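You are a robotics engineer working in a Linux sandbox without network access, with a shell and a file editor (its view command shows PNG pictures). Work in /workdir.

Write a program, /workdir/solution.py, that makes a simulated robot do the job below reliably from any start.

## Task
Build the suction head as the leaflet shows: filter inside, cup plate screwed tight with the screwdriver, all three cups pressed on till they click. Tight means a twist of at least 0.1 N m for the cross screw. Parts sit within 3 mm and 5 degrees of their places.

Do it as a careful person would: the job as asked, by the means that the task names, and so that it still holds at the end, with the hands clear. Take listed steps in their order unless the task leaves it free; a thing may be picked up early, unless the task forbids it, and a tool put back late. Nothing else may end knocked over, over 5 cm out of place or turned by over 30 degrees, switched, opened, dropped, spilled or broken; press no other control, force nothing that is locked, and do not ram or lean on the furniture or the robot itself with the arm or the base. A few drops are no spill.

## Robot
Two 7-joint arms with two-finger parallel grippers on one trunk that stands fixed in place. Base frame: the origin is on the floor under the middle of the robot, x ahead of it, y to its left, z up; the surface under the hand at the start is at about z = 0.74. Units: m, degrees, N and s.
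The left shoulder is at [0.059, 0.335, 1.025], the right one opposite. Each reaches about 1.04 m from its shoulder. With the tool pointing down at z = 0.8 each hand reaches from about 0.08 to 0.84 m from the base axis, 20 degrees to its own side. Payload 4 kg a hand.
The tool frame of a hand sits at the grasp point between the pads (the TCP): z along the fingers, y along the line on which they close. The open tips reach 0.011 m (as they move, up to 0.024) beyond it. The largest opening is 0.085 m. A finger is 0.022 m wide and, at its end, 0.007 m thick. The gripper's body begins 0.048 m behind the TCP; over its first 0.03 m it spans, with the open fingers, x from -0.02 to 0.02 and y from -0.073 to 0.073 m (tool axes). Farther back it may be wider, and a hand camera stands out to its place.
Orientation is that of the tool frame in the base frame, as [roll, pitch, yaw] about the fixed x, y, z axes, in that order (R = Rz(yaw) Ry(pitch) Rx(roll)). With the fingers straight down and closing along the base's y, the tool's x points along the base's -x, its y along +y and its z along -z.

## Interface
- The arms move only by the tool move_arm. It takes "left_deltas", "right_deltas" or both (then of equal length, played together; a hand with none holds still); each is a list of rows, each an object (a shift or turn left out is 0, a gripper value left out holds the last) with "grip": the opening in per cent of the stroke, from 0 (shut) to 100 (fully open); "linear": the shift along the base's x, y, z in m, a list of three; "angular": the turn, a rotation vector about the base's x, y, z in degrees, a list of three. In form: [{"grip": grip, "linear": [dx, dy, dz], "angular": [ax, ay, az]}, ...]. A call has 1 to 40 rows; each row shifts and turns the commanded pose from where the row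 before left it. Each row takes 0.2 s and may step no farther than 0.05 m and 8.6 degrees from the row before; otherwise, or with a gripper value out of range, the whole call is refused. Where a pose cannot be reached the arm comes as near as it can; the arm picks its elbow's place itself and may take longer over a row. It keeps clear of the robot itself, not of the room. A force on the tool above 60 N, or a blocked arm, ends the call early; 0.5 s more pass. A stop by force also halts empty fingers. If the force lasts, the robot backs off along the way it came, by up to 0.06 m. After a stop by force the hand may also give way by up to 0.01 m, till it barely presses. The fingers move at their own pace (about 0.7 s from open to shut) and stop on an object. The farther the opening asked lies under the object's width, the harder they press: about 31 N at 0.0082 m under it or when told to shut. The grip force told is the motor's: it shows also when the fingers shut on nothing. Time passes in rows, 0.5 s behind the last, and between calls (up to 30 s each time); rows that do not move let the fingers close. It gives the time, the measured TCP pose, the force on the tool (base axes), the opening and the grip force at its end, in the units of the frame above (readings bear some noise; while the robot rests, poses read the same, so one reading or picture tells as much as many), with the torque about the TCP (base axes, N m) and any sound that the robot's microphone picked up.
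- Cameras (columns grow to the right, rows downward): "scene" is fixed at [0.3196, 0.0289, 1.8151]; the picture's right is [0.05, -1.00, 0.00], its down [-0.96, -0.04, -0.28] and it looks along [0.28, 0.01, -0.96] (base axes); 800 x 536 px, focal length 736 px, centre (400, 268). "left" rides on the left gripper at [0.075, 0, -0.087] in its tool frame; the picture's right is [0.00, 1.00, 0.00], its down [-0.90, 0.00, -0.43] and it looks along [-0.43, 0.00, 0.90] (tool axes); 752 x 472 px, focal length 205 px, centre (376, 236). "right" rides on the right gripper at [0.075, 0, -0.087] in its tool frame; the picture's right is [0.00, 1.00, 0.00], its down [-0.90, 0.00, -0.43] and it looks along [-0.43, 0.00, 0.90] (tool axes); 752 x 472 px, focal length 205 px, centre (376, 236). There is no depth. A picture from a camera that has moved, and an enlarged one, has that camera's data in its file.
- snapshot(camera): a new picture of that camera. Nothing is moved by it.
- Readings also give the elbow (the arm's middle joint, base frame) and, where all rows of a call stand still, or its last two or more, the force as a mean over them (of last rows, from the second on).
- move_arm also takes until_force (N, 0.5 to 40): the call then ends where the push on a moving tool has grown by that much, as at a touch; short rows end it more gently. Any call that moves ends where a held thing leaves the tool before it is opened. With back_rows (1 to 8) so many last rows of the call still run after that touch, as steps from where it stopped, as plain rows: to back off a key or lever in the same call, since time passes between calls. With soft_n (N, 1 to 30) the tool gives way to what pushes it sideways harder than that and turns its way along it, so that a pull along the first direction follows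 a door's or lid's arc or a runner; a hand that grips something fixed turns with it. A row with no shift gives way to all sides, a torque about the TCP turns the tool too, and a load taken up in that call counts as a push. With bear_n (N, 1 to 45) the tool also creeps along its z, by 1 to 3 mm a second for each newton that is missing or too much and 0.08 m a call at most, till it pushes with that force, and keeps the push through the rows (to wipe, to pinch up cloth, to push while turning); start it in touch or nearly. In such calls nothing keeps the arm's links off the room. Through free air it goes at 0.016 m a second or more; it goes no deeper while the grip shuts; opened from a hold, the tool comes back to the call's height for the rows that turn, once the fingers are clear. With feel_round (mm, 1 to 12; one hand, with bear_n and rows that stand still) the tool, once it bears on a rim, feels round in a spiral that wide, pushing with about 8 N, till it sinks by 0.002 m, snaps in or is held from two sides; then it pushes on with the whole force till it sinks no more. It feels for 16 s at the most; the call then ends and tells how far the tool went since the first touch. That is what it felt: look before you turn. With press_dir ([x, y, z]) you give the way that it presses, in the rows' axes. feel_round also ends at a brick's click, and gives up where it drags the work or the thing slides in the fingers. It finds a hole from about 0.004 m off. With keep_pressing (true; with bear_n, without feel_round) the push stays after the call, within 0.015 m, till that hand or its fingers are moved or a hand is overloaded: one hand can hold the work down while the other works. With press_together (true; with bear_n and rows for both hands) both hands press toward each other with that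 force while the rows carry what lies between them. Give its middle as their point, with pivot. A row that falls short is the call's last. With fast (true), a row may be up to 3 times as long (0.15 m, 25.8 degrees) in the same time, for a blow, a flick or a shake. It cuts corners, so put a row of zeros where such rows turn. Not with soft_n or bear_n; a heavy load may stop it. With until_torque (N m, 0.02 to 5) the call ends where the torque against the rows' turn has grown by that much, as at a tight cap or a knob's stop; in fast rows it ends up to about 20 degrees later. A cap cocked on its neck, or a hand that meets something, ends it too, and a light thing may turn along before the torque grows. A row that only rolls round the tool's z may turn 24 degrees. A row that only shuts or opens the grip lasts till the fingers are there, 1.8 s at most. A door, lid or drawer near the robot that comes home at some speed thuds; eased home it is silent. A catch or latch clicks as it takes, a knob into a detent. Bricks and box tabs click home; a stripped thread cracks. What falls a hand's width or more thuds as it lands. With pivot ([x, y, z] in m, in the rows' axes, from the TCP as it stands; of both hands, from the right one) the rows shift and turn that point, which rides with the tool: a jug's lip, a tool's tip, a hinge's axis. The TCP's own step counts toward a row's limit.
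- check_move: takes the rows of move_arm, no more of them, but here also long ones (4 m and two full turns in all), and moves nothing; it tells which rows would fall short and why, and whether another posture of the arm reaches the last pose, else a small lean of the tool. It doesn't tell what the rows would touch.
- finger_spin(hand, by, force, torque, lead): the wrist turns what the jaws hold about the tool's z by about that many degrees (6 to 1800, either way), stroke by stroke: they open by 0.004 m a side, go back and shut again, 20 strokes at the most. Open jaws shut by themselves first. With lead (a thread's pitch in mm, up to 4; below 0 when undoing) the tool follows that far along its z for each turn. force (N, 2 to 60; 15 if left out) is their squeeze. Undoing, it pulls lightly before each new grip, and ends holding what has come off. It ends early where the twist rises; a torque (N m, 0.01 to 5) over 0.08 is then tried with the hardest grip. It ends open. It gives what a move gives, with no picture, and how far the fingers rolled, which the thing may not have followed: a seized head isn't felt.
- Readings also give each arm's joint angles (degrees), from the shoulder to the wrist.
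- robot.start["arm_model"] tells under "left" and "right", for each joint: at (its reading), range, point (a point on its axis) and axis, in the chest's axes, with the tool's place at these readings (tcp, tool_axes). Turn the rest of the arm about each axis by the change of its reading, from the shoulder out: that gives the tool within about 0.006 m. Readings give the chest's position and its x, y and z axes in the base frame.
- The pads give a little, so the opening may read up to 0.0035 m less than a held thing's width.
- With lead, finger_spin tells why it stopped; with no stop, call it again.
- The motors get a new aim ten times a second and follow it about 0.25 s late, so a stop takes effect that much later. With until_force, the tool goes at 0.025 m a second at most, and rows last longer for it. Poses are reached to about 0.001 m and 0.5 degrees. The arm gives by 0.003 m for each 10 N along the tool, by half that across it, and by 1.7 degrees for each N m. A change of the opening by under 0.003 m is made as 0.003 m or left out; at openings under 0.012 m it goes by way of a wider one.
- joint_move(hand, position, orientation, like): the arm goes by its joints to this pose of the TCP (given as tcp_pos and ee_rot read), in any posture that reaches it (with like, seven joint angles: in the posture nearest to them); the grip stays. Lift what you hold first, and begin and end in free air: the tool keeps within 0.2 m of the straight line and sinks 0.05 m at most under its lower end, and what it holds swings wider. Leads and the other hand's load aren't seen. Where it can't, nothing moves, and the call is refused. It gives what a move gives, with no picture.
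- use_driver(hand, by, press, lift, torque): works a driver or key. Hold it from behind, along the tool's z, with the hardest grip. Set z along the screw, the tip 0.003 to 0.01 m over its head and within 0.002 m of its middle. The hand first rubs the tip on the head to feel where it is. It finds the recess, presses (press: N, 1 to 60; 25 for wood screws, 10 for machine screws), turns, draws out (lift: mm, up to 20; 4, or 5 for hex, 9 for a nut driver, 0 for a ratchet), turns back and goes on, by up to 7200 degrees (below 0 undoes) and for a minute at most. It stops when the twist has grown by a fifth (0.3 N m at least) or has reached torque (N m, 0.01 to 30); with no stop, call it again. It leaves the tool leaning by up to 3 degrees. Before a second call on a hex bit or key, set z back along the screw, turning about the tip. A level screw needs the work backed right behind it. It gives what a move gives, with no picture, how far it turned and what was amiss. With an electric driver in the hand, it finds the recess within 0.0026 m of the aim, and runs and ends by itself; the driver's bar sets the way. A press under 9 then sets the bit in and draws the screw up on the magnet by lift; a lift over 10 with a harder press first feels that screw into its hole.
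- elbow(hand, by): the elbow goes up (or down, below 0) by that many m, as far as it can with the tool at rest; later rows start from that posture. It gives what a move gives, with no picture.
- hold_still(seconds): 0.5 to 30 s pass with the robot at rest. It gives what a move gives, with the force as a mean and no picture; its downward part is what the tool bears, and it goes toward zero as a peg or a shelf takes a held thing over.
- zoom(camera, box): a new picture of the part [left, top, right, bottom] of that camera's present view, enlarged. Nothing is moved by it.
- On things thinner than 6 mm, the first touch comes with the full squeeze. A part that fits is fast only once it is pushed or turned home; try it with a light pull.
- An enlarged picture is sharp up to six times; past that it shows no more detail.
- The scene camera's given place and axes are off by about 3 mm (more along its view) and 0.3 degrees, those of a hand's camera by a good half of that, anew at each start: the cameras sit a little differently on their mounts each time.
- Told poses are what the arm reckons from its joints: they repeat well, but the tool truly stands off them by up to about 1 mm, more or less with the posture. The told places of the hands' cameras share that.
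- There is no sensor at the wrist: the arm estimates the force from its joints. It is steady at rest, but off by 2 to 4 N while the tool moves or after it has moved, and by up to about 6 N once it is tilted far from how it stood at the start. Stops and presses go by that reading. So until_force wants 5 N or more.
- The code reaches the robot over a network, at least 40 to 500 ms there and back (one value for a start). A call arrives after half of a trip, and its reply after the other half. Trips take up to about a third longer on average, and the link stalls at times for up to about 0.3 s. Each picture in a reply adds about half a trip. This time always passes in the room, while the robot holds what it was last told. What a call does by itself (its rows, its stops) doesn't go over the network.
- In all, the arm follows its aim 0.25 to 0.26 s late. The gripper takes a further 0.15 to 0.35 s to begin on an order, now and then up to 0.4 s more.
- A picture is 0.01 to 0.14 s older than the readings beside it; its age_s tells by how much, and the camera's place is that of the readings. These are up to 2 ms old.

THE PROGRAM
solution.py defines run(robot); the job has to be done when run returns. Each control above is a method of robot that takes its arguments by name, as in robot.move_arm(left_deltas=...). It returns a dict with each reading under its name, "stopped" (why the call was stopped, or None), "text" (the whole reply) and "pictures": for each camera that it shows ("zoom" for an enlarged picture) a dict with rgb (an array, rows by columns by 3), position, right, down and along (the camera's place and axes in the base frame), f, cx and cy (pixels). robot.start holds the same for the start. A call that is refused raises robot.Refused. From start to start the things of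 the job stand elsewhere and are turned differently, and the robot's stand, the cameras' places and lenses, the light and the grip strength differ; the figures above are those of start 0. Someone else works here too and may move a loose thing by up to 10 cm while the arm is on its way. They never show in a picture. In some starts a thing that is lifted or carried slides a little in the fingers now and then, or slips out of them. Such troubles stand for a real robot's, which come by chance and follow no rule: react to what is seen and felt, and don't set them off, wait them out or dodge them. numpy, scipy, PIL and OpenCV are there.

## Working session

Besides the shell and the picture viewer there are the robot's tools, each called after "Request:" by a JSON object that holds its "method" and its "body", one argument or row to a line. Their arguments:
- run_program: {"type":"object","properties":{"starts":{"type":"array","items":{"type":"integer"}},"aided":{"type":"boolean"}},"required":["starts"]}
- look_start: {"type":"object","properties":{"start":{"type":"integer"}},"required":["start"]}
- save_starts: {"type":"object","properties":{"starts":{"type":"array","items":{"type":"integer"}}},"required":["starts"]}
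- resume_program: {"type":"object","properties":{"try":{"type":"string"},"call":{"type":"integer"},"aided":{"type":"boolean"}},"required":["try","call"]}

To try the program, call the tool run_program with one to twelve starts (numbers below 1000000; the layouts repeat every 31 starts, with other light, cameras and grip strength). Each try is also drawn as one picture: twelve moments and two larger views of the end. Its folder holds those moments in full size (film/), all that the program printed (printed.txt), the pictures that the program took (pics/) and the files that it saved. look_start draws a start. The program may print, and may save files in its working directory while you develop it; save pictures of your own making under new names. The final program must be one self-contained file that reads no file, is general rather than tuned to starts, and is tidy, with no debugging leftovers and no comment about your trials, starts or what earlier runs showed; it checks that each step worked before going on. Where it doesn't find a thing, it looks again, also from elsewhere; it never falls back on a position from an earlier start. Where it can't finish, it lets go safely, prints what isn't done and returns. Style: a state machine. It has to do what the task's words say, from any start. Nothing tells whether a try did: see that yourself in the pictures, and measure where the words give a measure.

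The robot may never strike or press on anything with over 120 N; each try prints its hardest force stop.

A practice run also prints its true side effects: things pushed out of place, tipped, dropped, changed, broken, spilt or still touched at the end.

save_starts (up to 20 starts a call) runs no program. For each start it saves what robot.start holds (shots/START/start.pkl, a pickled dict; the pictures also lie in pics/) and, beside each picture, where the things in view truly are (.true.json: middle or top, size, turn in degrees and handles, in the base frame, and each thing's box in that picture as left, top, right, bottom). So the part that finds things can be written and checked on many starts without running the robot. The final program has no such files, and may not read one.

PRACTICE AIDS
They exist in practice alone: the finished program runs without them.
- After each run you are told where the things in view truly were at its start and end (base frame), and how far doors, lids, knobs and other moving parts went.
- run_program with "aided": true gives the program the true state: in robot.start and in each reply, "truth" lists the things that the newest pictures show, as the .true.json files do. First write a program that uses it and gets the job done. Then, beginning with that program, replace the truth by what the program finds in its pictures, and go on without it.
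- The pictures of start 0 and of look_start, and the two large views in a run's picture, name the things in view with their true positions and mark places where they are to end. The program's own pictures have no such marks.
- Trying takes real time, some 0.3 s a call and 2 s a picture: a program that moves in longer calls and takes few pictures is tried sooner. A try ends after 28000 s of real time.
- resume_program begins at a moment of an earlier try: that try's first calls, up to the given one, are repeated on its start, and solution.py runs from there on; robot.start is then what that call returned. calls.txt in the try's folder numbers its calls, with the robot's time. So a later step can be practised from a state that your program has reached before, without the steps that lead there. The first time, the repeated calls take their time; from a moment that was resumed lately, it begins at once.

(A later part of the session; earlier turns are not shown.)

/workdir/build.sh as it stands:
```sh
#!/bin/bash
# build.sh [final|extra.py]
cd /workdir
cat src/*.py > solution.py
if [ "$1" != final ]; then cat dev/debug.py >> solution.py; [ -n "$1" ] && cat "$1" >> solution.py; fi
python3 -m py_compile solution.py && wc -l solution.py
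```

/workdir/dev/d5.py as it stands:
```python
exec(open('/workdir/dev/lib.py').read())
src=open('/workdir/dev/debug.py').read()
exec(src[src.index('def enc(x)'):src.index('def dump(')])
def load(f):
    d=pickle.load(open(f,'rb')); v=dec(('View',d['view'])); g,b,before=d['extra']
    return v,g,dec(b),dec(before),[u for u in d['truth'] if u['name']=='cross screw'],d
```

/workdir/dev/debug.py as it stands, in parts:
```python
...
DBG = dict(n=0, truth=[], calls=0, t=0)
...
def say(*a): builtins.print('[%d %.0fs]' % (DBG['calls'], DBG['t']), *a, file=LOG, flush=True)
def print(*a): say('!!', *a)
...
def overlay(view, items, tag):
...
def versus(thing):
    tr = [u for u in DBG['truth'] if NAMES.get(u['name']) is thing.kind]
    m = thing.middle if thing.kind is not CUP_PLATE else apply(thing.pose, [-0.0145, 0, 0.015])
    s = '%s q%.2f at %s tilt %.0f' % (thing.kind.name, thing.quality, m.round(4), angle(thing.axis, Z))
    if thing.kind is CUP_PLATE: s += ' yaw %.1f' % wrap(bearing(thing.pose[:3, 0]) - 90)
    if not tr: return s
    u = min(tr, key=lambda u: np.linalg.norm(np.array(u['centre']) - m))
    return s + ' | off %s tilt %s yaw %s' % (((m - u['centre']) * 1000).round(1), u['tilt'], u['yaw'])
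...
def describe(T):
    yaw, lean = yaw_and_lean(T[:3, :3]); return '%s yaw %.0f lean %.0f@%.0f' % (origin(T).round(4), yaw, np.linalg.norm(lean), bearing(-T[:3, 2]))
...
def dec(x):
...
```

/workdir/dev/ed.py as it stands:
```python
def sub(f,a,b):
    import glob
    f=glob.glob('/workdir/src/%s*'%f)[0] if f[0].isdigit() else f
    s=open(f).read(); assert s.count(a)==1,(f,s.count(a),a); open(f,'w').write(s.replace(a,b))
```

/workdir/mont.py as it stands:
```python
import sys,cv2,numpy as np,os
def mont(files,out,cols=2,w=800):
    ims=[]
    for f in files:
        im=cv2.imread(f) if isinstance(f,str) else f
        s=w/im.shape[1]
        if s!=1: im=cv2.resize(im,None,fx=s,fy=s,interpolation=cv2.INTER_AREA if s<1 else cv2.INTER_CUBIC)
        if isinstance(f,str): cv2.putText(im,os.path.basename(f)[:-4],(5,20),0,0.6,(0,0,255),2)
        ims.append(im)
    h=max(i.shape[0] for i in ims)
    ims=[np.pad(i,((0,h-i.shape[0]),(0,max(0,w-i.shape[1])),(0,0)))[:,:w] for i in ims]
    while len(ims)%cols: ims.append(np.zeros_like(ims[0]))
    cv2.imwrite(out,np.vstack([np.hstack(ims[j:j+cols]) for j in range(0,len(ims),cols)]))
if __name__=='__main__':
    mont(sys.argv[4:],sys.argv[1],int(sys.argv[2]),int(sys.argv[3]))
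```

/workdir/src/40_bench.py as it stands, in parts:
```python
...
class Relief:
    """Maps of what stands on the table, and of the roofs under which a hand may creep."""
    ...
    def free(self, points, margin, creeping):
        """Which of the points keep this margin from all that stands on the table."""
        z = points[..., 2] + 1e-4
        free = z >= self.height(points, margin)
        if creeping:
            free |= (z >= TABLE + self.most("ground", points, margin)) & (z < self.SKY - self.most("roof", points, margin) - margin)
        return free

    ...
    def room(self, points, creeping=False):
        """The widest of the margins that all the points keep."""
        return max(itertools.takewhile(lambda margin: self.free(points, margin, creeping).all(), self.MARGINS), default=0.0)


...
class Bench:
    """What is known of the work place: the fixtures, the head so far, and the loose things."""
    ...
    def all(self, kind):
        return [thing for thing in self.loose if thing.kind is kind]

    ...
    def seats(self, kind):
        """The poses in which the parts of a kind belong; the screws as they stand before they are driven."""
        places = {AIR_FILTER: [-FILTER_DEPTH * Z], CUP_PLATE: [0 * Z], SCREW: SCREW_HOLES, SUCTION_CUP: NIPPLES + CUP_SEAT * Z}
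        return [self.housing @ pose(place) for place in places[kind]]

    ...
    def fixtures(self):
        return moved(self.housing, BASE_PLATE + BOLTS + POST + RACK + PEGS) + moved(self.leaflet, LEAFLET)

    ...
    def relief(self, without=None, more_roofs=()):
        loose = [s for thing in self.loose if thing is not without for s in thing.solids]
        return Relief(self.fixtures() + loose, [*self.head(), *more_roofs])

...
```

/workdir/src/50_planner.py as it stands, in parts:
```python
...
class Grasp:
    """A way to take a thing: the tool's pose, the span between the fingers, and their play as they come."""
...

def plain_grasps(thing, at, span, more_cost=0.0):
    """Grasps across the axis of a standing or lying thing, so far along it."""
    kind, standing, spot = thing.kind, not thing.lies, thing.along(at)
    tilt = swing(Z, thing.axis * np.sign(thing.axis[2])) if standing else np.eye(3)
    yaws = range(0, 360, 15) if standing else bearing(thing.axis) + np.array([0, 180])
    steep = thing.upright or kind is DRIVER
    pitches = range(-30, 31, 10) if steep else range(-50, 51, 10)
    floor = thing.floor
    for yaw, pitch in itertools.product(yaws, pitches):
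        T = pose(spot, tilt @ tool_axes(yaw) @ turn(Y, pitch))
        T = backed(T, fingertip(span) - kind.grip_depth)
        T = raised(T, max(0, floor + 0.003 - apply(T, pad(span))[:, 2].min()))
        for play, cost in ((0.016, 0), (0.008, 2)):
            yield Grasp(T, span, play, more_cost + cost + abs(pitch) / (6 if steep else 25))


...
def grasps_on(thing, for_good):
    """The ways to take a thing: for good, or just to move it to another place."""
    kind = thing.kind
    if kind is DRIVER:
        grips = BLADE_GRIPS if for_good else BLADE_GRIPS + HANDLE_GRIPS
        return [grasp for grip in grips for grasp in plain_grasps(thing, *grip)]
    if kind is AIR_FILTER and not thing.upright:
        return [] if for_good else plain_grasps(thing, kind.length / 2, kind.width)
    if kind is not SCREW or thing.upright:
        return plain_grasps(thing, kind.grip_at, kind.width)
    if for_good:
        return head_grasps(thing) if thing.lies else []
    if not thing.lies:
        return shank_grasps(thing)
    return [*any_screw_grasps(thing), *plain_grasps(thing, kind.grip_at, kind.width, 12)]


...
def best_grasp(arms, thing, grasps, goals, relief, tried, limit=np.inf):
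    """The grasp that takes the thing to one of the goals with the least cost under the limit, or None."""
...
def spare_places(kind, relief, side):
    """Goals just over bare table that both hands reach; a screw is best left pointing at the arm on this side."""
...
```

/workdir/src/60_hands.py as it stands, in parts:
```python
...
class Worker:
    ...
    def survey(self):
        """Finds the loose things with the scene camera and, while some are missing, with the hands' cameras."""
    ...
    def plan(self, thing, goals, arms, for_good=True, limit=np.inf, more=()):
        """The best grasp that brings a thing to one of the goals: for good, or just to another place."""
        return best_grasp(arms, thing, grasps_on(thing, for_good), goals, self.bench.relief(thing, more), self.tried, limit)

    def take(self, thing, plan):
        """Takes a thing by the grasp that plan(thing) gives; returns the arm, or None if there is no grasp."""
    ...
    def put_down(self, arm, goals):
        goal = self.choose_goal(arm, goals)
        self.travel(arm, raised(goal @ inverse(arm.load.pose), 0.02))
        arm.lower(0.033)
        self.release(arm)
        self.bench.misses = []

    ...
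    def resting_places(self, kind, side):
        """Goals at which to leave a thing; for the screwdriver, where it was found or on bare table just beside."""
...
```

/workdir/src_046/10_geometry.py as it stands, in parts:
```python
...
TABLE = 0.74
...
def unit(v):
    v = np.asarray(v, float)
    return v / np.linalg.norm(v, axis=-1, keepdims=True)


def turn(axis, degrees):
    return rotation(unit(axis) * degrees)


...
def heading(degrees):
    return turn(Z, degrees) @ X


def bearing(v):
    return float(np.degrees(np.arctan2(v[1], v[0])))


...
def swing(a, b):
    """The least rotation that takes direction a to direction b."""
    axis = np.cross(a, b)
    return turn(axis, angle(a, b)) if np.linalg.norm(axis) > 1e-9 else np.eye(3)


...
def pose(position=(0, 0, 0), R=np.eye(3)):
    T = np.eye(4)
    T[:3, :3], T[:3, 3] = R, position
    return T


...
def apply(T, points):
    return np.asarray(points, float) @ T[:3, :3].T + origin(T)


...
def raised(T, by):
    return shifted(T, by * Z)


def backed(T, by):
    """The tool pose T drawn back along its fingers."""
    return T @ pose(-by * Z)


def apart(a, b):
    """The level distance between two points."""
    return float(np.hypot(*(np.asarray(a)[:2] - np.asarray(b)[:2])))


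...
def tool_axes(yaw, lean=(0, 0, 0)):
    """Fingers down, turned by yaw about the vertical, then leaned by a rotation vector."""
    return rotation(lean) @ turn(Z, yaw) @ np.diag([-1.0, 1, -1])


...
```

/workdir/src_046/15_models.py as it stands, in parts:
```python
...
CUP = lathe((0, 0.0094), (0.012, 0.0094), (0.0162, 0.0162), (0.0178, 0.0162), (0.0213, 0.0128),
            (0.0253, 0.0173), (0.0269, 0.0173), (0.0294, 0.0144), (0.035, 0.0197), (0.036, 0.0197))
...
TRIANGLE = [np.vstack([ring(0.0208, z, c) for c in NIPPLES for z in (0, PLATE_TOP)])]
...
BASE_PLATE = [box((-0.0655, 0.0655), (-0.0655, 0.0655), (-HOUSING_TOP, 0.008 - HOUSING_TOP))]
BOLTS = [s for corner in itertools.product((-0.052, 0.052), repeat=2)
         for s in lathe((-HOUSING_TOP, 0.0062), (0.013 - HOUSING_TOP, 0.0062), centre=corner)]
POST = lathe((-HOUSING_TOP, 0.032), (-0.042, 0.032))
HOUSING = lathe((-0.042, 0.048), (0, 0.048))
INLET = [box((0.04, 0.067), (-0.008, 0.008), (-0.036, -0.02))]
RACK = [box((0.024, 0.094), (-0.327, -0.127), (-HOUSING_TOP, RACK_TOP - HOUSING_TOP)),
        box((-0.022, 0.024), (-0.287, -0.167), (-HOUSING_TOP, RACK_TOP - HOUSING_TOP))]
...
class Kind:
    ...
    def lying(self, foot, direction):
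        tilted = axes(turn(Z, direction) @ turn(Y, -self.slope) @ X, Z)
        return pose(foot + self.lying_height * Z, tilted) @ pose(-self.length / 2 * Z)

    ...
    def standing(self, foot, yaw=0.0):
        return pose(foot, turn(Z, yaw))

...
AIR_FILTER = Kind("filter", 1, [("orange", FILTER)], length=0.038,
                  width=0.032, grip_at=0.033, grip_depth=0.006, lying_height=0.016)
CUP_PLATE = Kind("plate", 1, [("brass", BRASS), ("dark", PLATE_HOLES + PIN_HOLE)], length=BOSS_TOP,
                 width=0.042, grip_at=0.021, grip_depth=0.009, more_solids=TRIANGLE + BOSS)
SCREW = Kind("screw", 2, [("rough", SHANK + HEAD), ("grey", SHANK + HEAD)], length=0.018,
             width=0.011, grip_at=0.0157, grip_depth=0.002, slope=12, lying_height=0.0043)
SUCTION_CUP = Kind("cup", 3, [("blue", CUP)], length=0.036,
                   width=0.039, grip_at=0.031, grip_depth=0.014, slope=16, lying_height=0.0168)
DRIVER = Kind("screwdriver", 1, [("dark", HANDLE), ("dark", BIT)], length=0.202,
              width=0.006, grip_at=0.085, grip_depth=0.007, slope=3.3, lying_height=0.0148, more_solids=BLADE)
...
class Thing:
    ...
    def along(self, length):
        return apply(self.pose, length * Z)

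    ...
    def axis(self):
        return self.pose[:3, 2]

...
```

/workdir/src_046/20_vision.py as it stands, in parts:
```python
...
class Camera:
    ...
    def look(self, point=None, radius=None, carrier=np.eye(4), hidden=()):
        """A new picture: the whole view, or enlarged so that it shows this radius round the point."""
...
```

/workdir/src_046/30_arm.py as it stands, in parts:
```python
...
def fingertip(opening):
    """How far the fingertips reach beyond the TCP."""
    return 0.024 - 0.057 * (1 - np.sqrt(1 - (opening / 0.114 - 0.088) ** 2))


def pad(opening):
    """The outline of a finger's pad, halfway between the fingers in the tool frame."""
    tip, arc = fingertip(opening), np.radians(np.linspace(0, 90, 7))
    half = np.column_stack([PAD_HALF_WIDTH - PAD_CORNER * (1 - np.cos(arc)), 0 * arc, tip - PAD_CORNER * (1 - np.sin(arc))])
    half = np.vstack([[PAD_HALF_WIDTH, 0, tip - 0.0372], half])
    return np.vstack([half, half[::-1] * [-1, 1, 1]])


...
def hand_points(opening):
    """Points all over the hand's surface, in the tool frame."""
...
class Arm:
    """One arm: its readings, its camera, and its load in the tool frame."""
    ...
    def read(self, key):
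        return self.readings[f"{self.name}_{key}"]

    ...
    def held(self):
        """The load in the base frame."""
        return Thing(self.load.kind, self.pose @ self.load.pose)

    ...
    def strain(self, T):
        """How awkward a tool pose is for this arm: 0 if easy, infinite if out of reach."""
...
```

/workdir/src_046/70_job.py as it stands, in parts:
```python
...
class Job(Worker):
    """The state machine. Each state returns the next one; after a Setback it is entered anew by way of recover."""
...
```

View /workdir/v/a.png

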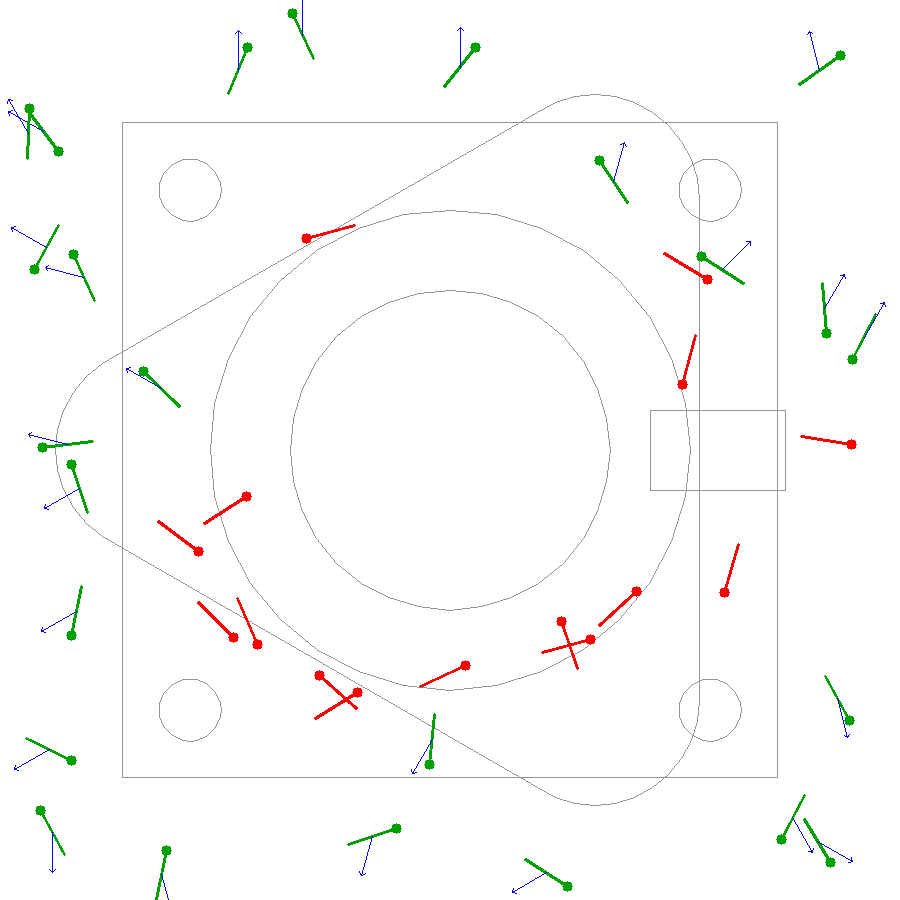

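```bash
cd /workdir; export OMP_NUM_THREADS=1 OPENBLAS_NUM_THREADS=1; cat > dev/d33.py <<'EOF'
"""feasibility of taking a cup near the housing"""
exec(open('/workdir/dev/lib.py').read())
cv2.setNumThreads(1)
def fake(name):
    a=Arm.__new__(Arm); a.name=name; a.side=1 if name=='left' else -1; a.shoulder=np.array([0.059,0.335*a.side,1.025]); a.load=None
    a.readings={name+'_tcp_pos':[0.28,0.55*a.side,0.95],name+'_ee_rot':[180,0,180+90*a.side],name+'_opening':0.085}
    return a
arms=[fake('left'),fake('right')]
HS=[(.6,.09),(.65,.14),(.6,.04),(.65,.09),(.6,.19),(.6,.14),(.6,-.01),(.65,.04)]
K=SUCTION_CUP
def case(i):
    rnd=np.random.default_rng(i); h=np.array([*HS[i%8],0.815]); b=Bench(pose(h),pose([h[0]+0.28,h[1],TABLE]))
    b.mounted=[Thing(CUP_PLATE,b.housing)]+[Thing(K,s) for s in b.seats(K)[:i%3]]
    g=Relief(b.fixtures(),[])
    while True:
        p=rnd.uniform(-0.17,0.17,2)+[0.02,0]; lying=i%2
        foot=np.array([*(h[:2]+p),TABLE])
        s=Thing(K,K.lying(foot,rnd.uniform(0,360)) if lying else K.standing(foot))
        if g.free(np.vstack(s.solids)+0.003*Z,0.001,False).all(): return b,s,p,lying
def one(i):
    b,s,p,on=case(i); b.loose=[s]; t0=time.process_time()
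    g=best_grasp(arms,s,grasps_on(s,False),spare_places(K,b.relief(),1),b.relief(s),[])
    return i,p,on,g and (g.cost,0),time.process_time()-t0,bearing(s.axis)
if __name__=='__main__':
    from multiprocessing import Pool
    with Pool(2) as pl: R=pl.map(one,range(int(sys.argv[1])),2)
    for on in (True,False):
        A=[r for r in R if r[2]==on]; print('lying' if on else 'standing',len(A),'feasible',sum(bool(r[3]) for r in A),'cpu',np.mean([r[4] for r in A]).round(1))
    im=np.full((900,900,3),255,np.uint8); px=lambda p:(np.array(p)[...,:2]*[2200,-2200]+450).astype(np.int32)
    for so in BASE_PLATE+BOLTS+POST+HOUSING+INLET+TRIANGLE+RACK: cv2.polylines(im,[cv2.convexHull(px(so))],True,(150,150,150),1)
    for i,p,on,g,t,a in R:
        c=(0,0,255) if not g else (0,160,0) if g[0]<20 else (0,160,255)
        if on: cv2.line(im,px(p-0.01*heading(a)[:2]).tolist(),px(p+0.01*heading(a)[:2]).tolist(),c,2); cv2.circle(im,px(p+0.01*heading(a)[:2]).tolist(),5,c,-1)
        else: cv2.circle(im,px(p).tolist(),9,c,2)
    cv2.imwrite('/workdir/v/a.png',im)
EOF
./build.sh; timeout 550 python3 dev/d33.py 300
```

```text
2255 solution.py
lying 150 feasible 110 cpu 0.2
standing 150 feasible 149 cpu 0.5
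```

View /workdir/v/a.png

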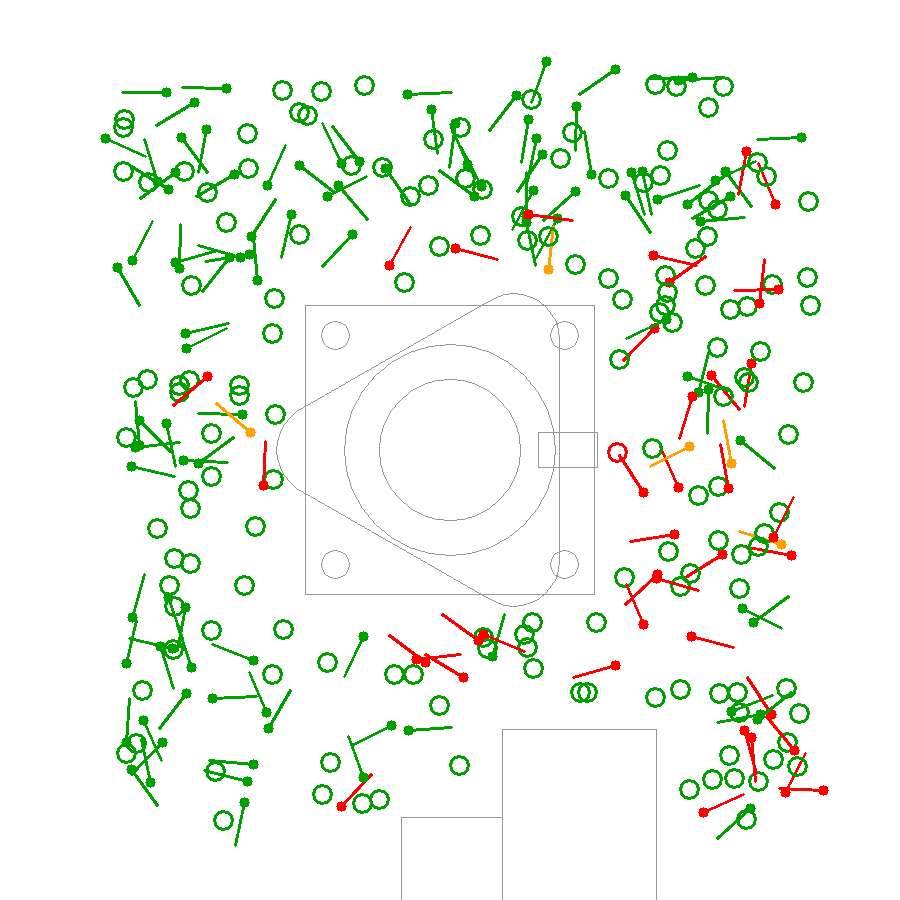

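```bash
cd /workdir; export OMP_NUM_THREADS=1 OPENBLAS_NUM_THREADS=1; cp -r src src_048; cat > /tmp/e1.py <<'EOF'
exec(open('/workdir/dev/ed.py').read())
sub('50', '''def plain_grasps(thing, at, span, more_cost=0.0):
    """Grasps across the axis of a standing or lying thing, so far along it."""
    kind, standing, spot = thing.kind, not thing.lies, thing.along(at)
    tilt = swing(Z, thing.axis * np.sign(thing.axis[2])) if standing else np.eye(3)
    yaws = range(0, 360, 15) if standing else bearing(thing.axis) + np.array([0, 180])
    steep = thing.upright or kind is DRIVER
    pitches = range(-30, 31, 10) if steep else range(-50, 51, 10)
    floor = thing.floor
    for yaw, pitch in itertools.product(yaws, pitches):
        T = pose(spot, tilt @ tool_axes(yaw) @ turn(Y, pitch))
        T = backed(T, fingertip(span) - kind.grip_depth)
        T = raised(T, max(0, floor + 0.003 - apply(T, pad(span))[:, 2].min()))
        for play, cost in ((0.016, 0), (0.008, 2)):
            yield Grasp(T, span, play, more_cost + cost + abs(pitch) / (6 if steep else 25))
''', '''def plain_grasps(thing, at, span, more_cost=0.0, slant=0):
    """Grasps on a standing or lying thing, so far along it; across its axis, or turned from there by the slant."""
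    kind, standing, spot, floor = thing.kind, not thing.lies, thing.along(at), thing.floor
    tilt = swing(Z, thing.axis * np.sign(thing.axis[2])) if standing else np.eye(3)
    yaws = range(0, 360, 15) if standing else bearing(thing.axis) + slant + np.array([0, 180])
    steep = thing.upright or kind is DRIVER
    pitches = range(-30, 31, 10) if steep else range(-50, 51, 10)
    rolls = (0, -10, 10, -20, 20) if thing.lies and kind in (AIR_FILTER, SUCTION_CUP) and not slant else (0,)
    for yaw, roll, pitch, (play, cost) in itertools.product(yaws, rolls, pitches, ((0.016, 0), (0.008, 2))):
        T = pose(spot, tilt @ tool_axes(yaw) @ turn(X, roll) @ turn(Y, pitch))
        T = backed(T, fingertip(span) - kind.grip_depth)
        lower_finger = pad(span) + np.sign(roll) * (span + play + 0.014) / 2 * Y
        T = raised(T, max(0, floor + 0.003 - apply(T, lower_finger)[:, 2].min()))
        yield Grasp(T, span, play, more_cost + cost + abs(roll) / 4 + abs(pitch) / (6 if steep else 25))


def end_grasps(thing):
    """Grasps on a lying filter or cup from end to end, with some play either way."""
    span = np.ptp(np.vstack(thing.solids) @ heading(bearing(thing.axis)))
    return [grasp for slant in (75, 90, 105) for grasp in plain_grasps(thing, thing.kind.length / 2, span, 10, slant)]
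''')
sub('50', '''    if kind is AIR_FILTER and not thing.upright:
        return [] if for_good else plain_grasps(thing, kind.length / 2, kind.width)
    if kind is not SCREW or thing.upright:
        return plain_grasps(thing, kind.grip_at, kind.width)
''', '''    ends = end_grasps(thing) if kind in (AIR_FILTER, SUCTION_CUP) and thing.lies and not for_good else []
    if kind is AIR_FILTER and not thing.upright:
        return [] if for_good else [*plain_grasps(thing, kind.length / 2, kind.width), *ends]
    if kind is not SCREW or thing.upright:
        return [*plain_grasps(thing, kind.grip_at, kind.width), *ends]
''')
EOF
python3 /tmp/e1.py; ./build.sh; cat > /tmp/t.py <<'EOF'
exec(open('/workdir/dev/lib.py').read())
for roll in (-20,20):
    R=tool_axes(30)@turn(X,roll); print(roll,(R@Y)[2])
EOF
python3 /tmp/t.py
```

```text
2262 solution.py
-20 0.3420201433256687
20 -0.3420201433256687
```

```bash
cd /workdir; export OMP_NUM_THREADS=1 OPENBLAS_NUM_THREADS=1; timeout 550 python3 dev/d33.py 300
```

```text
lying 150 feasible 146 cpu 0.6
standing 150 feasible 149 cpu 0.5
```

View /workdir/v/a.png

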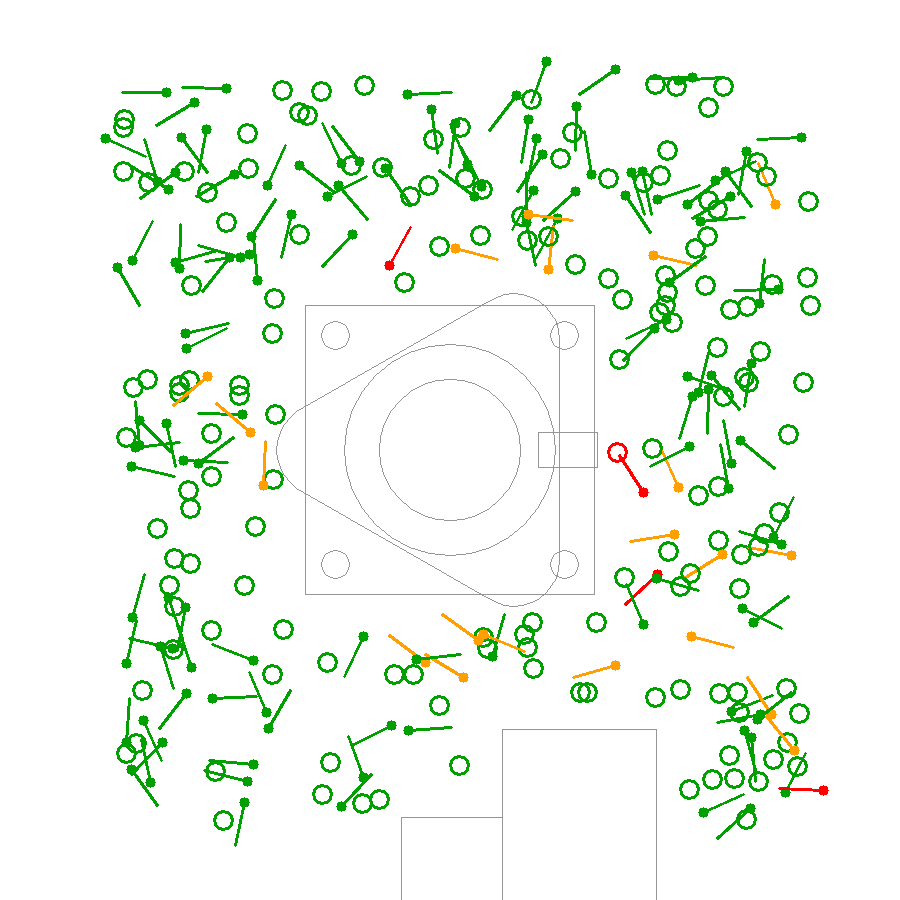

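```bash
cd /workdir; cat > dev/cups.py <<'EOF'

# ---- test harness: moves lying cups with forced end-to-end and rolled grasps
import random
MOST_CALLS = 700
_grasps_on = grasps_on
def grasps_on(thing, for_good):
    gs = list(_grasps_on(thing, for_good))
    if thing.kind is SUCTION_CUP and thing.lies:
        mode = DBG.get('mode')
        if mode == 'end': return [g for g in gs if g.cost >= 10 and abs(g.pose[:3, 1] @ thing.axis) > 0.7 and (DBG['n_moves'] % 2 == 0 or abs(g.pose[:3, 1] @ unit(thing.axis * [1, 1, 0])) < 0.98)]
        if mode == 'roll': return [g for g in gs if abs(g.pose[2, 1]) > 0.3]
    return gs
def insert_filter(self):
    n = DBG.setdefault('n_moves', 0)
    if n >= 7: return say('!! DONE')
    self.survey()
    cups = [c for c in self.bench.all(SUCTION_CUP) if c.lies]
    if not cups: return say('!! NO LYING CUP')
    DBG['mode'] = 'end' if n < 4 else 'roll'; DBG['n_moves'] += 1
    cup = cups[0]
    places = [(g, random.random() * 5) for g, c in self.resting_places(SUCTION_CUP, 1) if c >= 12]
    places.sort(key=lambda g: g[1])
    arm = self.take(cup, lambda seen: self.plan(seen, places, self.arms, for_good=False))
    say('!! TOOK', DBG['mode'], arm and (arm.name, arm.opening))
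    if arm:
        v = arm.look(arm.held.middle, 0.05); overlay(v, [arm.held.solids], 'held'); say('!!   held', versus(arm.held))
        self.put_down(arm, places)
    return self.insert_filter
Job.insert_filter = insert_filter
EOF
./build.sh dev/cups.py
```

```text
2291 solution.py
```

Request:
{"method": "run_program", "body": {
  "starts": [11,15,77],
  "aided": true
}}

```text
start 11: the program ran to its end; ended at 259 s after 174 calls; force stops 0; side effects: none; picture: runs/049_start11/film.png
truly, at the start (base frame, m): air filter middle [0.511, 0.042, 0.759], turned -17.0 degrees; cup plate middle [0.585, 0.333, 0.755], turned -112.0 degrees; cross screw middle [0.684, -0.294, 0.744], turned 154.0 degrees; cross screw middle [0.763, 0.098, 0.744], turned -57.0 degrees; suction cup middle [0.74, 0.182, 0.758], turned 56.0 degrees; suction cup middle [0.567, 0.185, 0.756], turned -2.0 degrees; suction cup middle [0.58, -0.065, 0.758], turned -89.0 degrees; cross screwdriver middle [0.466, -0.14, 0.755], turned -112.0 degrees
truly, at the end (base frame, m): air filter middle [0.511, 0.042, 0.759], turned -17.0 degrees; cup plate middle [0.585, 0.333, 0.755], turned -112.0 degrees; cross screw middle [0.684, -0.294, 0.744], turned 154.0 degrees; cross screw middle [0.763, 0.098, 0.744], turned -57.0 degrees; suction cup middle [0.74, 0.182, 0.758], turned 56.0 degrees; suction cup middle [0.414, 0.074, 0.756], turned -39.0 degrees; suction cup middle [0.58, -0.065, 0.758], turned -89.0 degrees

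start 15: the program ran to its end; ended at 292 s after 161 calls; force stops 0; side effects: none; picture: runs/049_start15/film.png
truly, at the start (base frame, m): air filter middle [0.564, 0.124, 0.759], turned -11.0 degrees; cup plate middle [0.558, 0.292, 0.755], turned 120.0 degrees; cross screw middle [0.706, 0.167, 0.744], turned -72.0 degrees; cross screw middle [0.657, 0.147, 0.744], turned -81.0 degrees; suction cup middle [0.529, -0.051, 0.758], turned 58.0 degrees; suction cup middle [0.767, -0.268, 0.756], turned -88.0 degrees; suction cup middle [0.609, -0.153, 0.756], turned -98.0 degrees; cross screwdriver middle [0.531, -0.22, 0.755], turned -74.0 degrees
truly, at the end (base frame, m): air filter middle [0.564, 0.124, 0.759], turned -11.0 degrees; cup plate middle [0.558, 0.292, 0.755], turned 120.0 degrees; cross screw middle [0.706, 0.167, 0.744], turned -72.0 degrees; cross screw middle [0.657, 0.147, 0.744], turned -81.0 degrees; suction cup middle [0.529, -0.051, 0.758], turned 58.0 degrees; suction cup middle [0.767, -0.268, 0.756], turned -88.0 degrees; suction cup middle [0.4, 0.118, 0.756], turned 107.0 degrees; cross screwdriver middle [0.531, -0.22, 0.755], turned -74.0 degrees

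start 77: the program ran to its end; ended at 237 s after 156 calls; force stops 0; side effects: none; picture: runs/049_start77/film.png
truly, at the start (base frame, m): air filter middle [0.564, 0.124, 0.759], turned -11.0 degrees; cup plate middle [0.558, 0.292, 0.755], turned 120.0 degrees; cross screw middle [0.706, 0.168, 0.744], turned -72.0 degrees; cross screw middle [0.656, 0.147, 0.744], turned -81.0 degrees; suction cup middle [0.529, -0.051, 0.758], turned 58.0 degrees; suction cup middle [0.767, -0.267, 0.756], turned -88.0 degrees; suction cup middle [0.609, -0.153, 0.756], turned -98.0 degrees; cross screwdriver middle [0.531, -0.219, 0.755], turned -74.0 degrees
truly, at the end (base frame, m): air filter middle [0.564, 0.124, 0.759], turned -11.0 degrees; cup plate middle [0.558, 0.292, 0.755], turned 120.0 degrees; cross screw middle [0.706, 0.168, 0.744], turned -72.0 degrees; cross screw middle [0.656, 0.147, 0.744], turned -81.0 degrees; suction cup middle [0.529, -0.051, 0.758], turned 58.0 degrees; suction cup middle [0.767, -0.267, 0.756], turned -88.0 degrees; suction cup middle [0.431, 0.119, 0.756], turned 9.0 degrees; cross screwdriver middle [0.531, -0.219, 0.755], turned -74.0 degrees
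```

```bash
cd /workdir; for r in runs/049*; do echo $r; grep -e "!!" -e "grasp cup" -e closed -e "see(hand)" -e "put down" -e "stop" -e heard $r/log.txt | cut -c1-170; done; cat dev/sheet.py; cd runs; python3 ../dev/sheet.py 4 480 '/workdir/runs/049*/dbg/*held.jpg'
```

```text
runs/049_start11
[64 63s] !! TOOK end None
[65 63s] !! TOOK end None
[66 63s] !! TOOK end None
[67 63s] !! TOOK end None
[73 87s]   see(hand) cup q0.70 at [0.5675 0.1839 0.7568] tilt 66 | off [ 0.5 -1.1  0.8] tilt 67 yaw -2.0
[73 87s]  grasp cup right [0.5642 0.1956 0.7764] yaw -87 lean 20@-177 open 0.055 cost 2.1
[86 107s]   closed 0.0257 off [-1.3  0.7  1.1] q [46.5, 64.5, -15.9, 53.8, 37.0, 54.2, 20.6]
[88 110s] !! TOOK roll ('right', 0.0257)
[89 110s] !!   held cup q1.00 at [0.5695 0.1836 0.7772] tilt 65 | off [-0.5  0.6  3.2] tilt 69 yaw -3.0
[91 114s]    stop: stopped in row 14 (right hand): the held thing left the tool; the commanded pose is now the measured one
[91 114s]  put down [0.4425 0.1403 0.8056] yaw -130 lean 3@62
[91 114s] !! insert_filter: the cup slipped out of the right hand
[97 123s] !! LANDED [([0.14, 0.091, -0.057], 0), ([-0.162, 0.054, -0.059], 67), ([-0.02, -0.156, -0.057], 0)]
[112 143s]   !! lean cup q0.67 at [0.4381 0.1448 0.7568] tilt 67 | off [ 0.1 -0.2  0.8] tilt 67 yaw 50.0 cpu 10
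[118 167s]   see(hand) cup q0.68 at [0.438  0.1439 0.7568] tilt 65 | off [ 0.  -1.1  0.8] tilt 67 yaw 50.0
[118 167s]  grasp cup left [0.4259 0.143  0.7763] yaw -9 lean 20@-99 open 0.055 cost 2.2
[131 188s]   closed 0.0267 off [-0.  -0.1  0.2] q [22.6, 46.5, -26.4, 104.2, 45.0, 54.9, 111.3]
[133 191s] !! TOOK roll ('left', 0.0267)
[134 191s] !!   held cup q1.00 at [0.4382 0.1461 0.7777] tilt 66 | off [-0.8  0.1  2.7] tilt 67 yaw 45.0
[141 209s]  put down [ 0.3819 -0.008   0.8258] yaw 159 lean 7@-30
[150 222s]   see(hand) cup q0.62 at [ 0.3697 -0.0006  0.7568] tilt 77 | off [ 0.7 -0.6  0.8] tilt 78 yaw -132.0
[150 222s]  grasp cup right [ 0.3818 -0.0053  0.7762] yaw -34 lean 20@56 open 0.055 cost 2.2
[163 243s]   closed 0.0257 off [-0.5 -0.3 -0.1] q [28.7, 58.2, -35.6, 80.1, 31.5, 73.0, 75.1]
[165 246s] !! TOOK roll ('right', 0.0257)
[166 246s] !!   held cup q1.00 at [ 0.3672 -0.0026  0.7776] tilt 77 | off [ 1.2 -2.6  1.6] tilt 77 yaw -138.0
[168 250s]    stop: stopped in row 13 (right hand): the held thing left the tool; the commanded pose is now the measured one
[168 250s]  put down [0.3865 0.0538 0.8054] yaw -82 lean 12@54
[168 250s] !! insert_filter: the cup slipped out of the right hand
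[174 258s] !! LANDED [([0.14, 0.091, -0.057], 0), ([-0.186, -0.017, -0.059], 67), ([-0.02, -0.156, -0.057], 0)]
[174 258s] !! DONE
runs/049_start15
[60 79s] !! TOOK end None
[62 79s] !! TOOK end None
[64 79s] !! TOOK end None
[66 79s] !! TOOK end None
[73 112s]   see(hand) cup q0.61 at [ 0.6103 -0.1535  0.7568] tilt 74 | off [ 1.3 -0.5  0.8] tilt 76 yaw -98.0
[73 112s]  grasp cup right [ 0.5975 -0.1533  0.7763] yaw -168 lean 20@102 open 0.055 cost 2.0
[86 137s]   closed 0.0265 off [-0.3  0.2  1. ] q [39.1, 55.7, 20.2, 75.4, 3.8, 55.8, -17.0]
[88 140s] !! TOOK roll ('right', 0.0265)
[89 140s] !!   held cup q1.00 at [ 0.6108 -0.1569  0.7778] tilt 74 | off [-0.2 -0.9  2.8] tilt 76 yaw -93.0
[97 164s]  put down [0.4181 0.0771 0.8287] yaw -170 lean 1@25
[106 180s]   see(hand) cup q0.66 at [0.4308 0.0807 0.7568] tilt 77 | off [ 0.8 -1.3  0.8] tilt 77 yaw -118.0
[106 180s]  grasp cup left [0.4199 0.0737 0.7762] yaw -159 lean 20@-69 open 0.055 cost 2.1
[119 205s]   closed 0.0257 off [ 0.3 -0.6  0.3] q [47.9, 49.7, 10.5, 87.9, 2.1, 60.5, -61.7]
[121 209s] !! TOOK roll ('left', 0.0257)
[122 209s] !!   held cup q1.00 at [0.4303 0.0831 0.7772] tilt 77 | off [-0.7 -0.9  2.2] tilt 76 yaw -117.0
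[129 227s]  put down [ 0.3939 -0.0303  0.8278] yaw 125 lean 4@-60
[138 243s]   see(hand) cup q0.67 at [ 0.4003 -0.0405  0.7568] tilt 74 | off [ 1.3 -0.5  0.8] tilt 76 yaw -172.0
[138 243s]  grasp cup right [ 0.3968 -0.0282  0.7763] yaw -62 lean 20@28 open 0.055 cost 2.5
[151 269s]   closed 0.0265 off [-0.6 -0.6 -0. ] q [20.8, 57.5, -35.0, 81.6, 24.6, 69.5, 58.4]
[153 273s] !! TOOK roll ('right', 0.0265)
[154 273s] !!   held cup q1.00 at [ 0.3974 -0.0426  0.7773] tilt 75 | off [-1.6  1.4  2.3] tilt 74 yaw -169.0
[161 292s]  put down [0.4055 0.1312 0.8264] yaw -125 lean 2@-129
[161 292s] !! DONE
runs/049_start77
[56 68s] !! TOOK end None
[58 68s] !! TOOK end None
[60 68s] !! TOOK end None
[62 68s] !! TOOK end None
[69 87s]   see(hand) cup q0.62 at [ 0.6072 -0.1525  0.7568] tilt 74 | off [-1.8  0.5  0.8] tilt 76 yaw -98.0
[69 87s]  grasp cup right [ 0.5944 -0.1523  0.7763] yaw -168 lean 20@102 open 0.055 cost 2.2
[82 108s]   closed 0.0269 off [0.1 0.8 0.7] q [39.4, 55.5, 20.4, 75.8, 3.6, 55.6, -17.5]
[84 111s] !! TOOK roll ('right', 0.0269)
[85 111s] !!   held cup q1.00 at [ 0.6073 -0.1552  0.7778] tilt 74 | off [-2.7 -0.2  2.8] tilt 74 yaw -98.0
[93 132s]  put down [0.4406 0.0736 0.8278] yaw -36 lean 1@156
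[102 145s]   see(hand) cup q0.71 at [0.4264 0.0811 0.7568] tilt 76 | off [-1.6  0.1  0.8] tilt 77 yaw 14.0
[102 145s]  grasp cup left [0.4362 0.0728 0.7763] yaw 152 lean 20@-118 open 0.055 cost 2.4
[115 166s]   closed 0.0257 off [-0.5 -0.5  0.4] q [53.1, 44.9, 9.5, 99.9, 18.2, 43.4, -32.1]
[117 169s] !! TOOK roll ('left', 0.0257)
[118 169s] !!   held cup q1.00 at [0.4269 0.0837 0.7778] tilt 76 | off [-0.1 -0.3  2.8] tilt 77 yaw 26.0
[125 185s]  put down [ 0.4091 -0.0316  0.8282] yaw -140 lean 3@-138
[134 198s]   see(hand) cup q0.70 at [ 0.3988 -0.0415  0.7568] tilt 76 | off [-1.2 -1.5  0.8] tilt 77 yaw 8.0
[134 198s]  grasp cup right [ 0.4091 -0.0338  0.7763] yaw -131 lean 20@-41 open 0.055 cost 2.2
[146 218s]   closed 0.0261 off [ 0.1 -0.   0. ] q [19.2, 46.4, -13.4, 98.2, -13.1, 43.8, 30.3]
[148 221s] !! TOOK roll ('right', 0.0261)
[149 221s] !!   held cup q1.00 at [ 0.397  -0.0395  0.7768] tilt 76 | off [-0.   1.5  1.8] tilt 76 yaw 9.0
[156 237s]  put down [0.4327 0.1308 0.8275] yaw -110 lean 3@-106
[156 237s] !! DONE
import sys,glob,cv2
sys.path.insert(0,'/workdir')
from mont import mont
# sheet.py cols width glob...
files=[f for g in sys.argv[3:] for f in sorted(glob.glob('/workdir/runs/'+g))]
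ims=[]
for f in files:
    im=cv2.imread(f); cv2.putText(im,f.split('/')[3],(5,im.shape[0]-10),0,0.7,(0,255,0),2); ims.append(im)
mont(ims,'/workdir/v/a.png',int(sys.argv[1]),int(sys.argv[2])); print(len(ims))Traceback (most recent call last):
  File "/workdir/runs/../dev/sheet.py", line 9, in <module>
    mont(ims,'/workdir/v/a.png',int(sys.argv[1]),int(sys.argv[2])); print(len(ims))
    ~~~~^^^^^^^^^^^^^^^^^^^^^^^^^^^^^^^^^^^^^^^^^^^^^^^^^^^^^^^^^^
  File "/workdir/mont.py", line 10, in mont
    h=max(i.shape[0] for i in ims)
ValueError: max() iterable argument is empty
```

```bash
cd /workdir; export OMP_NUM_THREADS=1 OPENBLAS_NUM_THREADS=1; ls runs/049_start15/states; cat > /tmp/t.py <<'EOF'
exec(open('/workdir/dev/d33.py').read().split('def case')[0])
h=np.array([.65,.04,0.815]); b=Bench(pose(h),pose([h[0]+0.28,h[1],TABLE]))
s=Thing(K,K.lying(np.array([0.45,0.0,TABLE]),30)); b.loose=[s]
gs=end_grasps(s); print(len(gs),gs[0].span,[g.cost for g in gs[:5]], [abs(g.pose[:3,1]@s.axis) for g in gs[::20]])
pl=spare_places(K,b.relief(),1)
for goals in (pl,[g for g in pl if g[1]>=12]):
    g=best_grasp(arms,s,gs,goals,b.relief(s),[]); print(g and g.cost)
EOF
python3 /tmp/t.py; grep -n "mode" dev/debug.py solution.py | head
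```

```text
132 0.04262646810805415 [12.0, 14.0, 11.6, 13.6, 11.2] [np.float64(0.9285074979292519), np.float64(0.9285074979292519), np.float64(0.9285074979292517), np.float64(0.9612616959383189), np.float64(0.9612616959383189), np.float64(0.9285074979292518), np.float64(0.9285074979292518)]
23.136669046097342
23.136669046097342
solution.py:481:    """Moves a model from pose T till its outlines lie on the edges of the pictures.
solution.py:2271:        mode = DBG.get('mode')
solution.py:2272:        if mode == 'end': return [g for g in gs if g.cost >= 10 and abs(g.pose[:3, 1] @ thing.axis) > 0.7 and (DBG['n_moves'] % 2 == 0 or abs(g.pose[:3, 1] @ unit(thing.axis * [1, 1, 0])) < 0.98)]
solution.py:2273:        if mode == 'roll': return [g for g in gs if abs(g.pose[2, 1]) > 0.3]
solution.py:2281:    DBG['mode'] = 'end' if n < 4 else 'roll'; DBG['n_moves'] += 1
solution.py:2286:    say('!! TOOK', DBG['mode'], arm and (arm.name, arm.opening))ls: cannot access 'runs/049_start15/states': No such file or directory
```

```bash
cd /workdir; export OMP_NUM_THREADS=1 OPENBLAS_NUM_THREADS=1; cat > /tmp/t.py <<'EOF'
exec(open('/workdir/dev/d5.py').read())
exec(open('/workdir/dev/d33.py').read().split('def case')[0].split('cv2.setNumThreads(1)')[1])
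for run in ('049_start11','049_start15'):
    f=sorted(glob.glob('/workdir/runs/%s/dbg/*hand_cup.pkl'%run))[0]
    d=pickle.load(open(f,'rb')); b=dec(d['extra'][1]); s=dec(d['extra'][2]); rel=b.relief()
    gs=end_grasps(s); print(s.middle,s.floor,len(gs))
    for a in arms: print(a.name,[(round(a.strain(g.pose),1),rel.room(apply(g.pose,hand_points(round(g.opening,3))))) for g in gs[45:88:4]])
    pl=spare_places(K,b.relief(),1)
    g=best_grasp(arms,s,gs,pl,rel,[]); print(g and g.cost)
EOF
python3 /tmp/t.py
```

```text
[0.568  0.1853 0.7568] 0.7411236659440072 132
left [(inf, 0.0), (0, 0.0), (0, 0.0), (1.8, 0.0), (inf, 0.0), (inf, 0.0), (inf, 0.0), (inf, 0.0), (2.1, 0.0), (2.3, 0.0), (inf, 0.0)]
right [(inf, 0.0), (inf, 0.0), (inf, 0.0), (np.float64(0.0), 0.0), (0.4, 0.0), (2.1, 0.0), (0.7, 0.0), (0, 0.0), (inf, 0.0), (inf, 0.0), (inf, 0.0)]
None
[ 0.6094 -0.1525  0.7568] 0.7406482553880388 132
left [(0.8, 0.0), (1.5, 0.0), (np.float64(2.9), 0.0), (inf, 0.0), (inf, 0.0), (inf, 0.0), (inf, 0.0), (inf, 0.0), (inf, 0.0), (0, 0.0), (1.3, 0.0)]
right [(0, 0.0), (0, 0.0), (0, 0.0), (0, 0.0), (0, 0.0), (0.3, 0.0), (0, 0.0), (0, 0.0), (0, 0.0), (1.4, 0.0), (2.3, 0.0)]
None
```

```bash
cd /workdir; export OMP_NUM_THREADS=1 OPENBLAS_NUM_THREADS=1; cat >> /tmp/t.py <<'EOF'
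    g=gs[55]; P=apply(g.pose,hand_points(round(g.opening,3))); bad=P[~rel.free(P,0.001,False)]; print(describe(g.pose),g.span,len(bad),bad[:3],[(t.kind.name,t.middle) for t in b.loose if apart(t.middle,s.middle)<0.1])
EOF
python3 /tmp/t.py | grep -v "^left\|^right"
```

```text
[0.568  0.1853 0.7568] 0.7411236659440072 132
NoneTraceback (most recent call last):
  File "/tmp/t.py", line 10, in <module>
    g=gs[55]; P=apply(g.pose,hand_points(round(g.opening,3))); bad=P[~rel.free(P,0.001,False)]; print(describe(g.pose),g.span,len(bad),bad[:3],[(t.kind.name,t.middle) for t in b.loose if apart(t.middle,s.middle)<0.1])
                                                                                                      ^^^^^^^^
NameError: name 'describe' is not defined
```

```bash
cd /workdir; export OMP_NUM_THREADS=1 OPENBLAS_NUM_THREADS=1; sed -i 's/describe(g.pose)/origin(g.pose)/' /tmp/t.py; python3 /tmp/t.py | grep -v "^left\|^right"
```

```text
[0.568  0.1853 0.7568] 0.7411236659440072 132
None
[0.568  0.1853 0.7655] 0.04449571284063977 97 [[0.5628 0.1566 0.7455]
 [0.5628 0.1566 0.7455]
 [0.5643 0.1567 0.7455]] []
[ 0.6094 -0.1525  0.7568] 0.7406482553880388 132
None
[ 0.6094 -0.1525  0.7654] 0.04198710444169029 124 [[ 0.6361 -0.1582  0.751 ]
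 [ 0.636  -0.1577  0.748 ]
 [ 0.6351 -0.1535  0.745 ]] []
```

```bash
cd /workdir; sed -i "s/'end' if n < 4 else 'roll'/'end' if n > 0 else 'any'/; s/if n >= 7/if n >= 5/; s/cup = cups\[0\]/cup = min(cups, key=lambda c: c.middle[0])/" dev/cups.py; ./build.sh dev/cups.py
```

```text
2291 solution.py
```

Request:
{"method": "run_program", "body": {
  "starts": [104,108,139],
  "aided": true
}}

```text
start 104: the program ran to its end; ended at 398 s after 217 calls; force stops 0; side effects: none; picture: runs/050_start104/film.png
truly, at the start (base frame, m): air filter middle [0.511, 0.041, 0.759], turned -17.0 degrees; cup plate middle [0.585, 0.333, 0.755], turned -112.0 degrees; cross screw middle [0.684, -0.295, 0.744], turned 154.0 degrees; cross screw middle [0.763, 0.098, 0.744], turned -57.0 degrees; suction cup middle [0.74, 0.182, 0.758], turned 56.0 degrees; suction cup middle [0.567, 0.185, 0.756], turned -2.0 degrees; suction cup middle [0.58, -0.065, 0.758], turned -89.0 degrees; cross screwdriver middle [0.466, -0.14, 0.755], turned -112.0 degrees
truly, at the end (base frame, m): air filter middle [0.511, 0.041, 0.759], turned -17.0 degrees; cup plate middle [0.585, 0.333, 0.755], turned -112.0 degrees; cross screw middle [0.684, -0.295, 0.744], turned 154.0 degrees; cross screw middle [0.763, 0.098, 0.744], turned -57.0 degrees; suction cup middle [0.74, 0.182, 0.758], turned 56.0 degrees; suction cup middle [0.361, 0.006, 0.756], turned 37.0 degrees; suction cup middle [0.58, -0.065, 0.758], turned -89.0 degrees; cross screwdriver middle [0.466, -0.14, 0.755], turned -112.0 degrees

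start 108: the program ran to its end; ended at 325 s after 205 calls; force stops 0; side effects: none; picture: runs/050_start108/film.png
truly, at the start (base frame, m): air filter middle [0.564, 0.124, 0.759], turned -11.0 degrees; cup plate middle [0.558, 0.292, 0.755], turned 120.0 degrees; cross screw middle [0.706, 0.168, 0.744], turned -72.0 degrees; cross screw middle [0.656, 0.147, 0.744], turned -81.0 degrees; suction cup middle [0.529, -0.051, 0.758], turned 58.0 degrees; suction cup middle [0.767, -0.267, 0.756], turned -88.0 degrees; suction cup middle [0.609, -0.153, 0.756], turned -98.0 degrees; cross screwdriver middle [0.531, -0.219, 0.755], turned -74.0 degrees
truly, at the end (base frame, m): air filter middle [0.564, 0.124, 0.759], turned -11.0 degrees; cup plate middle [0.558, 0.292, 0.755], turned 120.0 degrees; cross screw middle [0.706, 0.168, 0.744], turned -72.0 degrees; cross screw middle [0.656, 0.147, 0.744], turned -81.0 degrees; suction cup middle [0.529, -0.051, 0.758], turned 58.0 degrees; suction cup middle [0.767, -0.267, 0.756], turned -88.0 degrees; suction cup middle [0.39, 0.037, 0.756], turned -53.0 degrees; cross screwdriver middle [0.531, -0.219, 0.755], turned -74.0 degrees

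start 139: the program ran to its end; ended at 363 s after 236 calls; force stops 0; side effects: none; picture: runs/050_start139/film.png
truly, at the start (base frame, m): air filter middle [0.564, 0.124, 0.759], turned -11.0 degrees; cup plate middle [0.558, 0.292, 0.755], turned 120.0 degrees; cross screw middle [0.706, 0.167, 0.744], turned -72.0 degrees; cross screw middle [0.657, 0.147, 0.744], turned -81.0 degrees; suction cup middle [0.529, -0.051, 0.758], turned 58.0 degrees; suction cup middle [0.767, -0.268, 0.756], turned -88.0 degrees; suction cup middle [0.609, -0.153, 0.756], turned -98.0 degrees; cross screwdriver middle [0.531, -0.22, 0.755], turned -74.0 degrees
truly, at the end (base frame, m): air filter middle [0.564, 0.124, 0.759], turned -11.0 degrees; cup plate middle [0.558, 0.292, 0.755], turned 120.0 degrees; cross screw middle [0.706, 0.167, 0.744], turned -72.0 degrees; cross screw middle [0.657, 0.147, 0.744], turned -81.0 degrees; suction cup middle [0.529, -0.051, 0.758], turned 58.0 degrees; suction cup middle [0.767, -0.268, 0.756], turned -88.0 degrees; suction cup middle [0.35, 0.0, 0.757], turned 108.0 degrees; cross screwdriver middle [0.531, -0.22, 0.755], turned -74.0 degrees
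```

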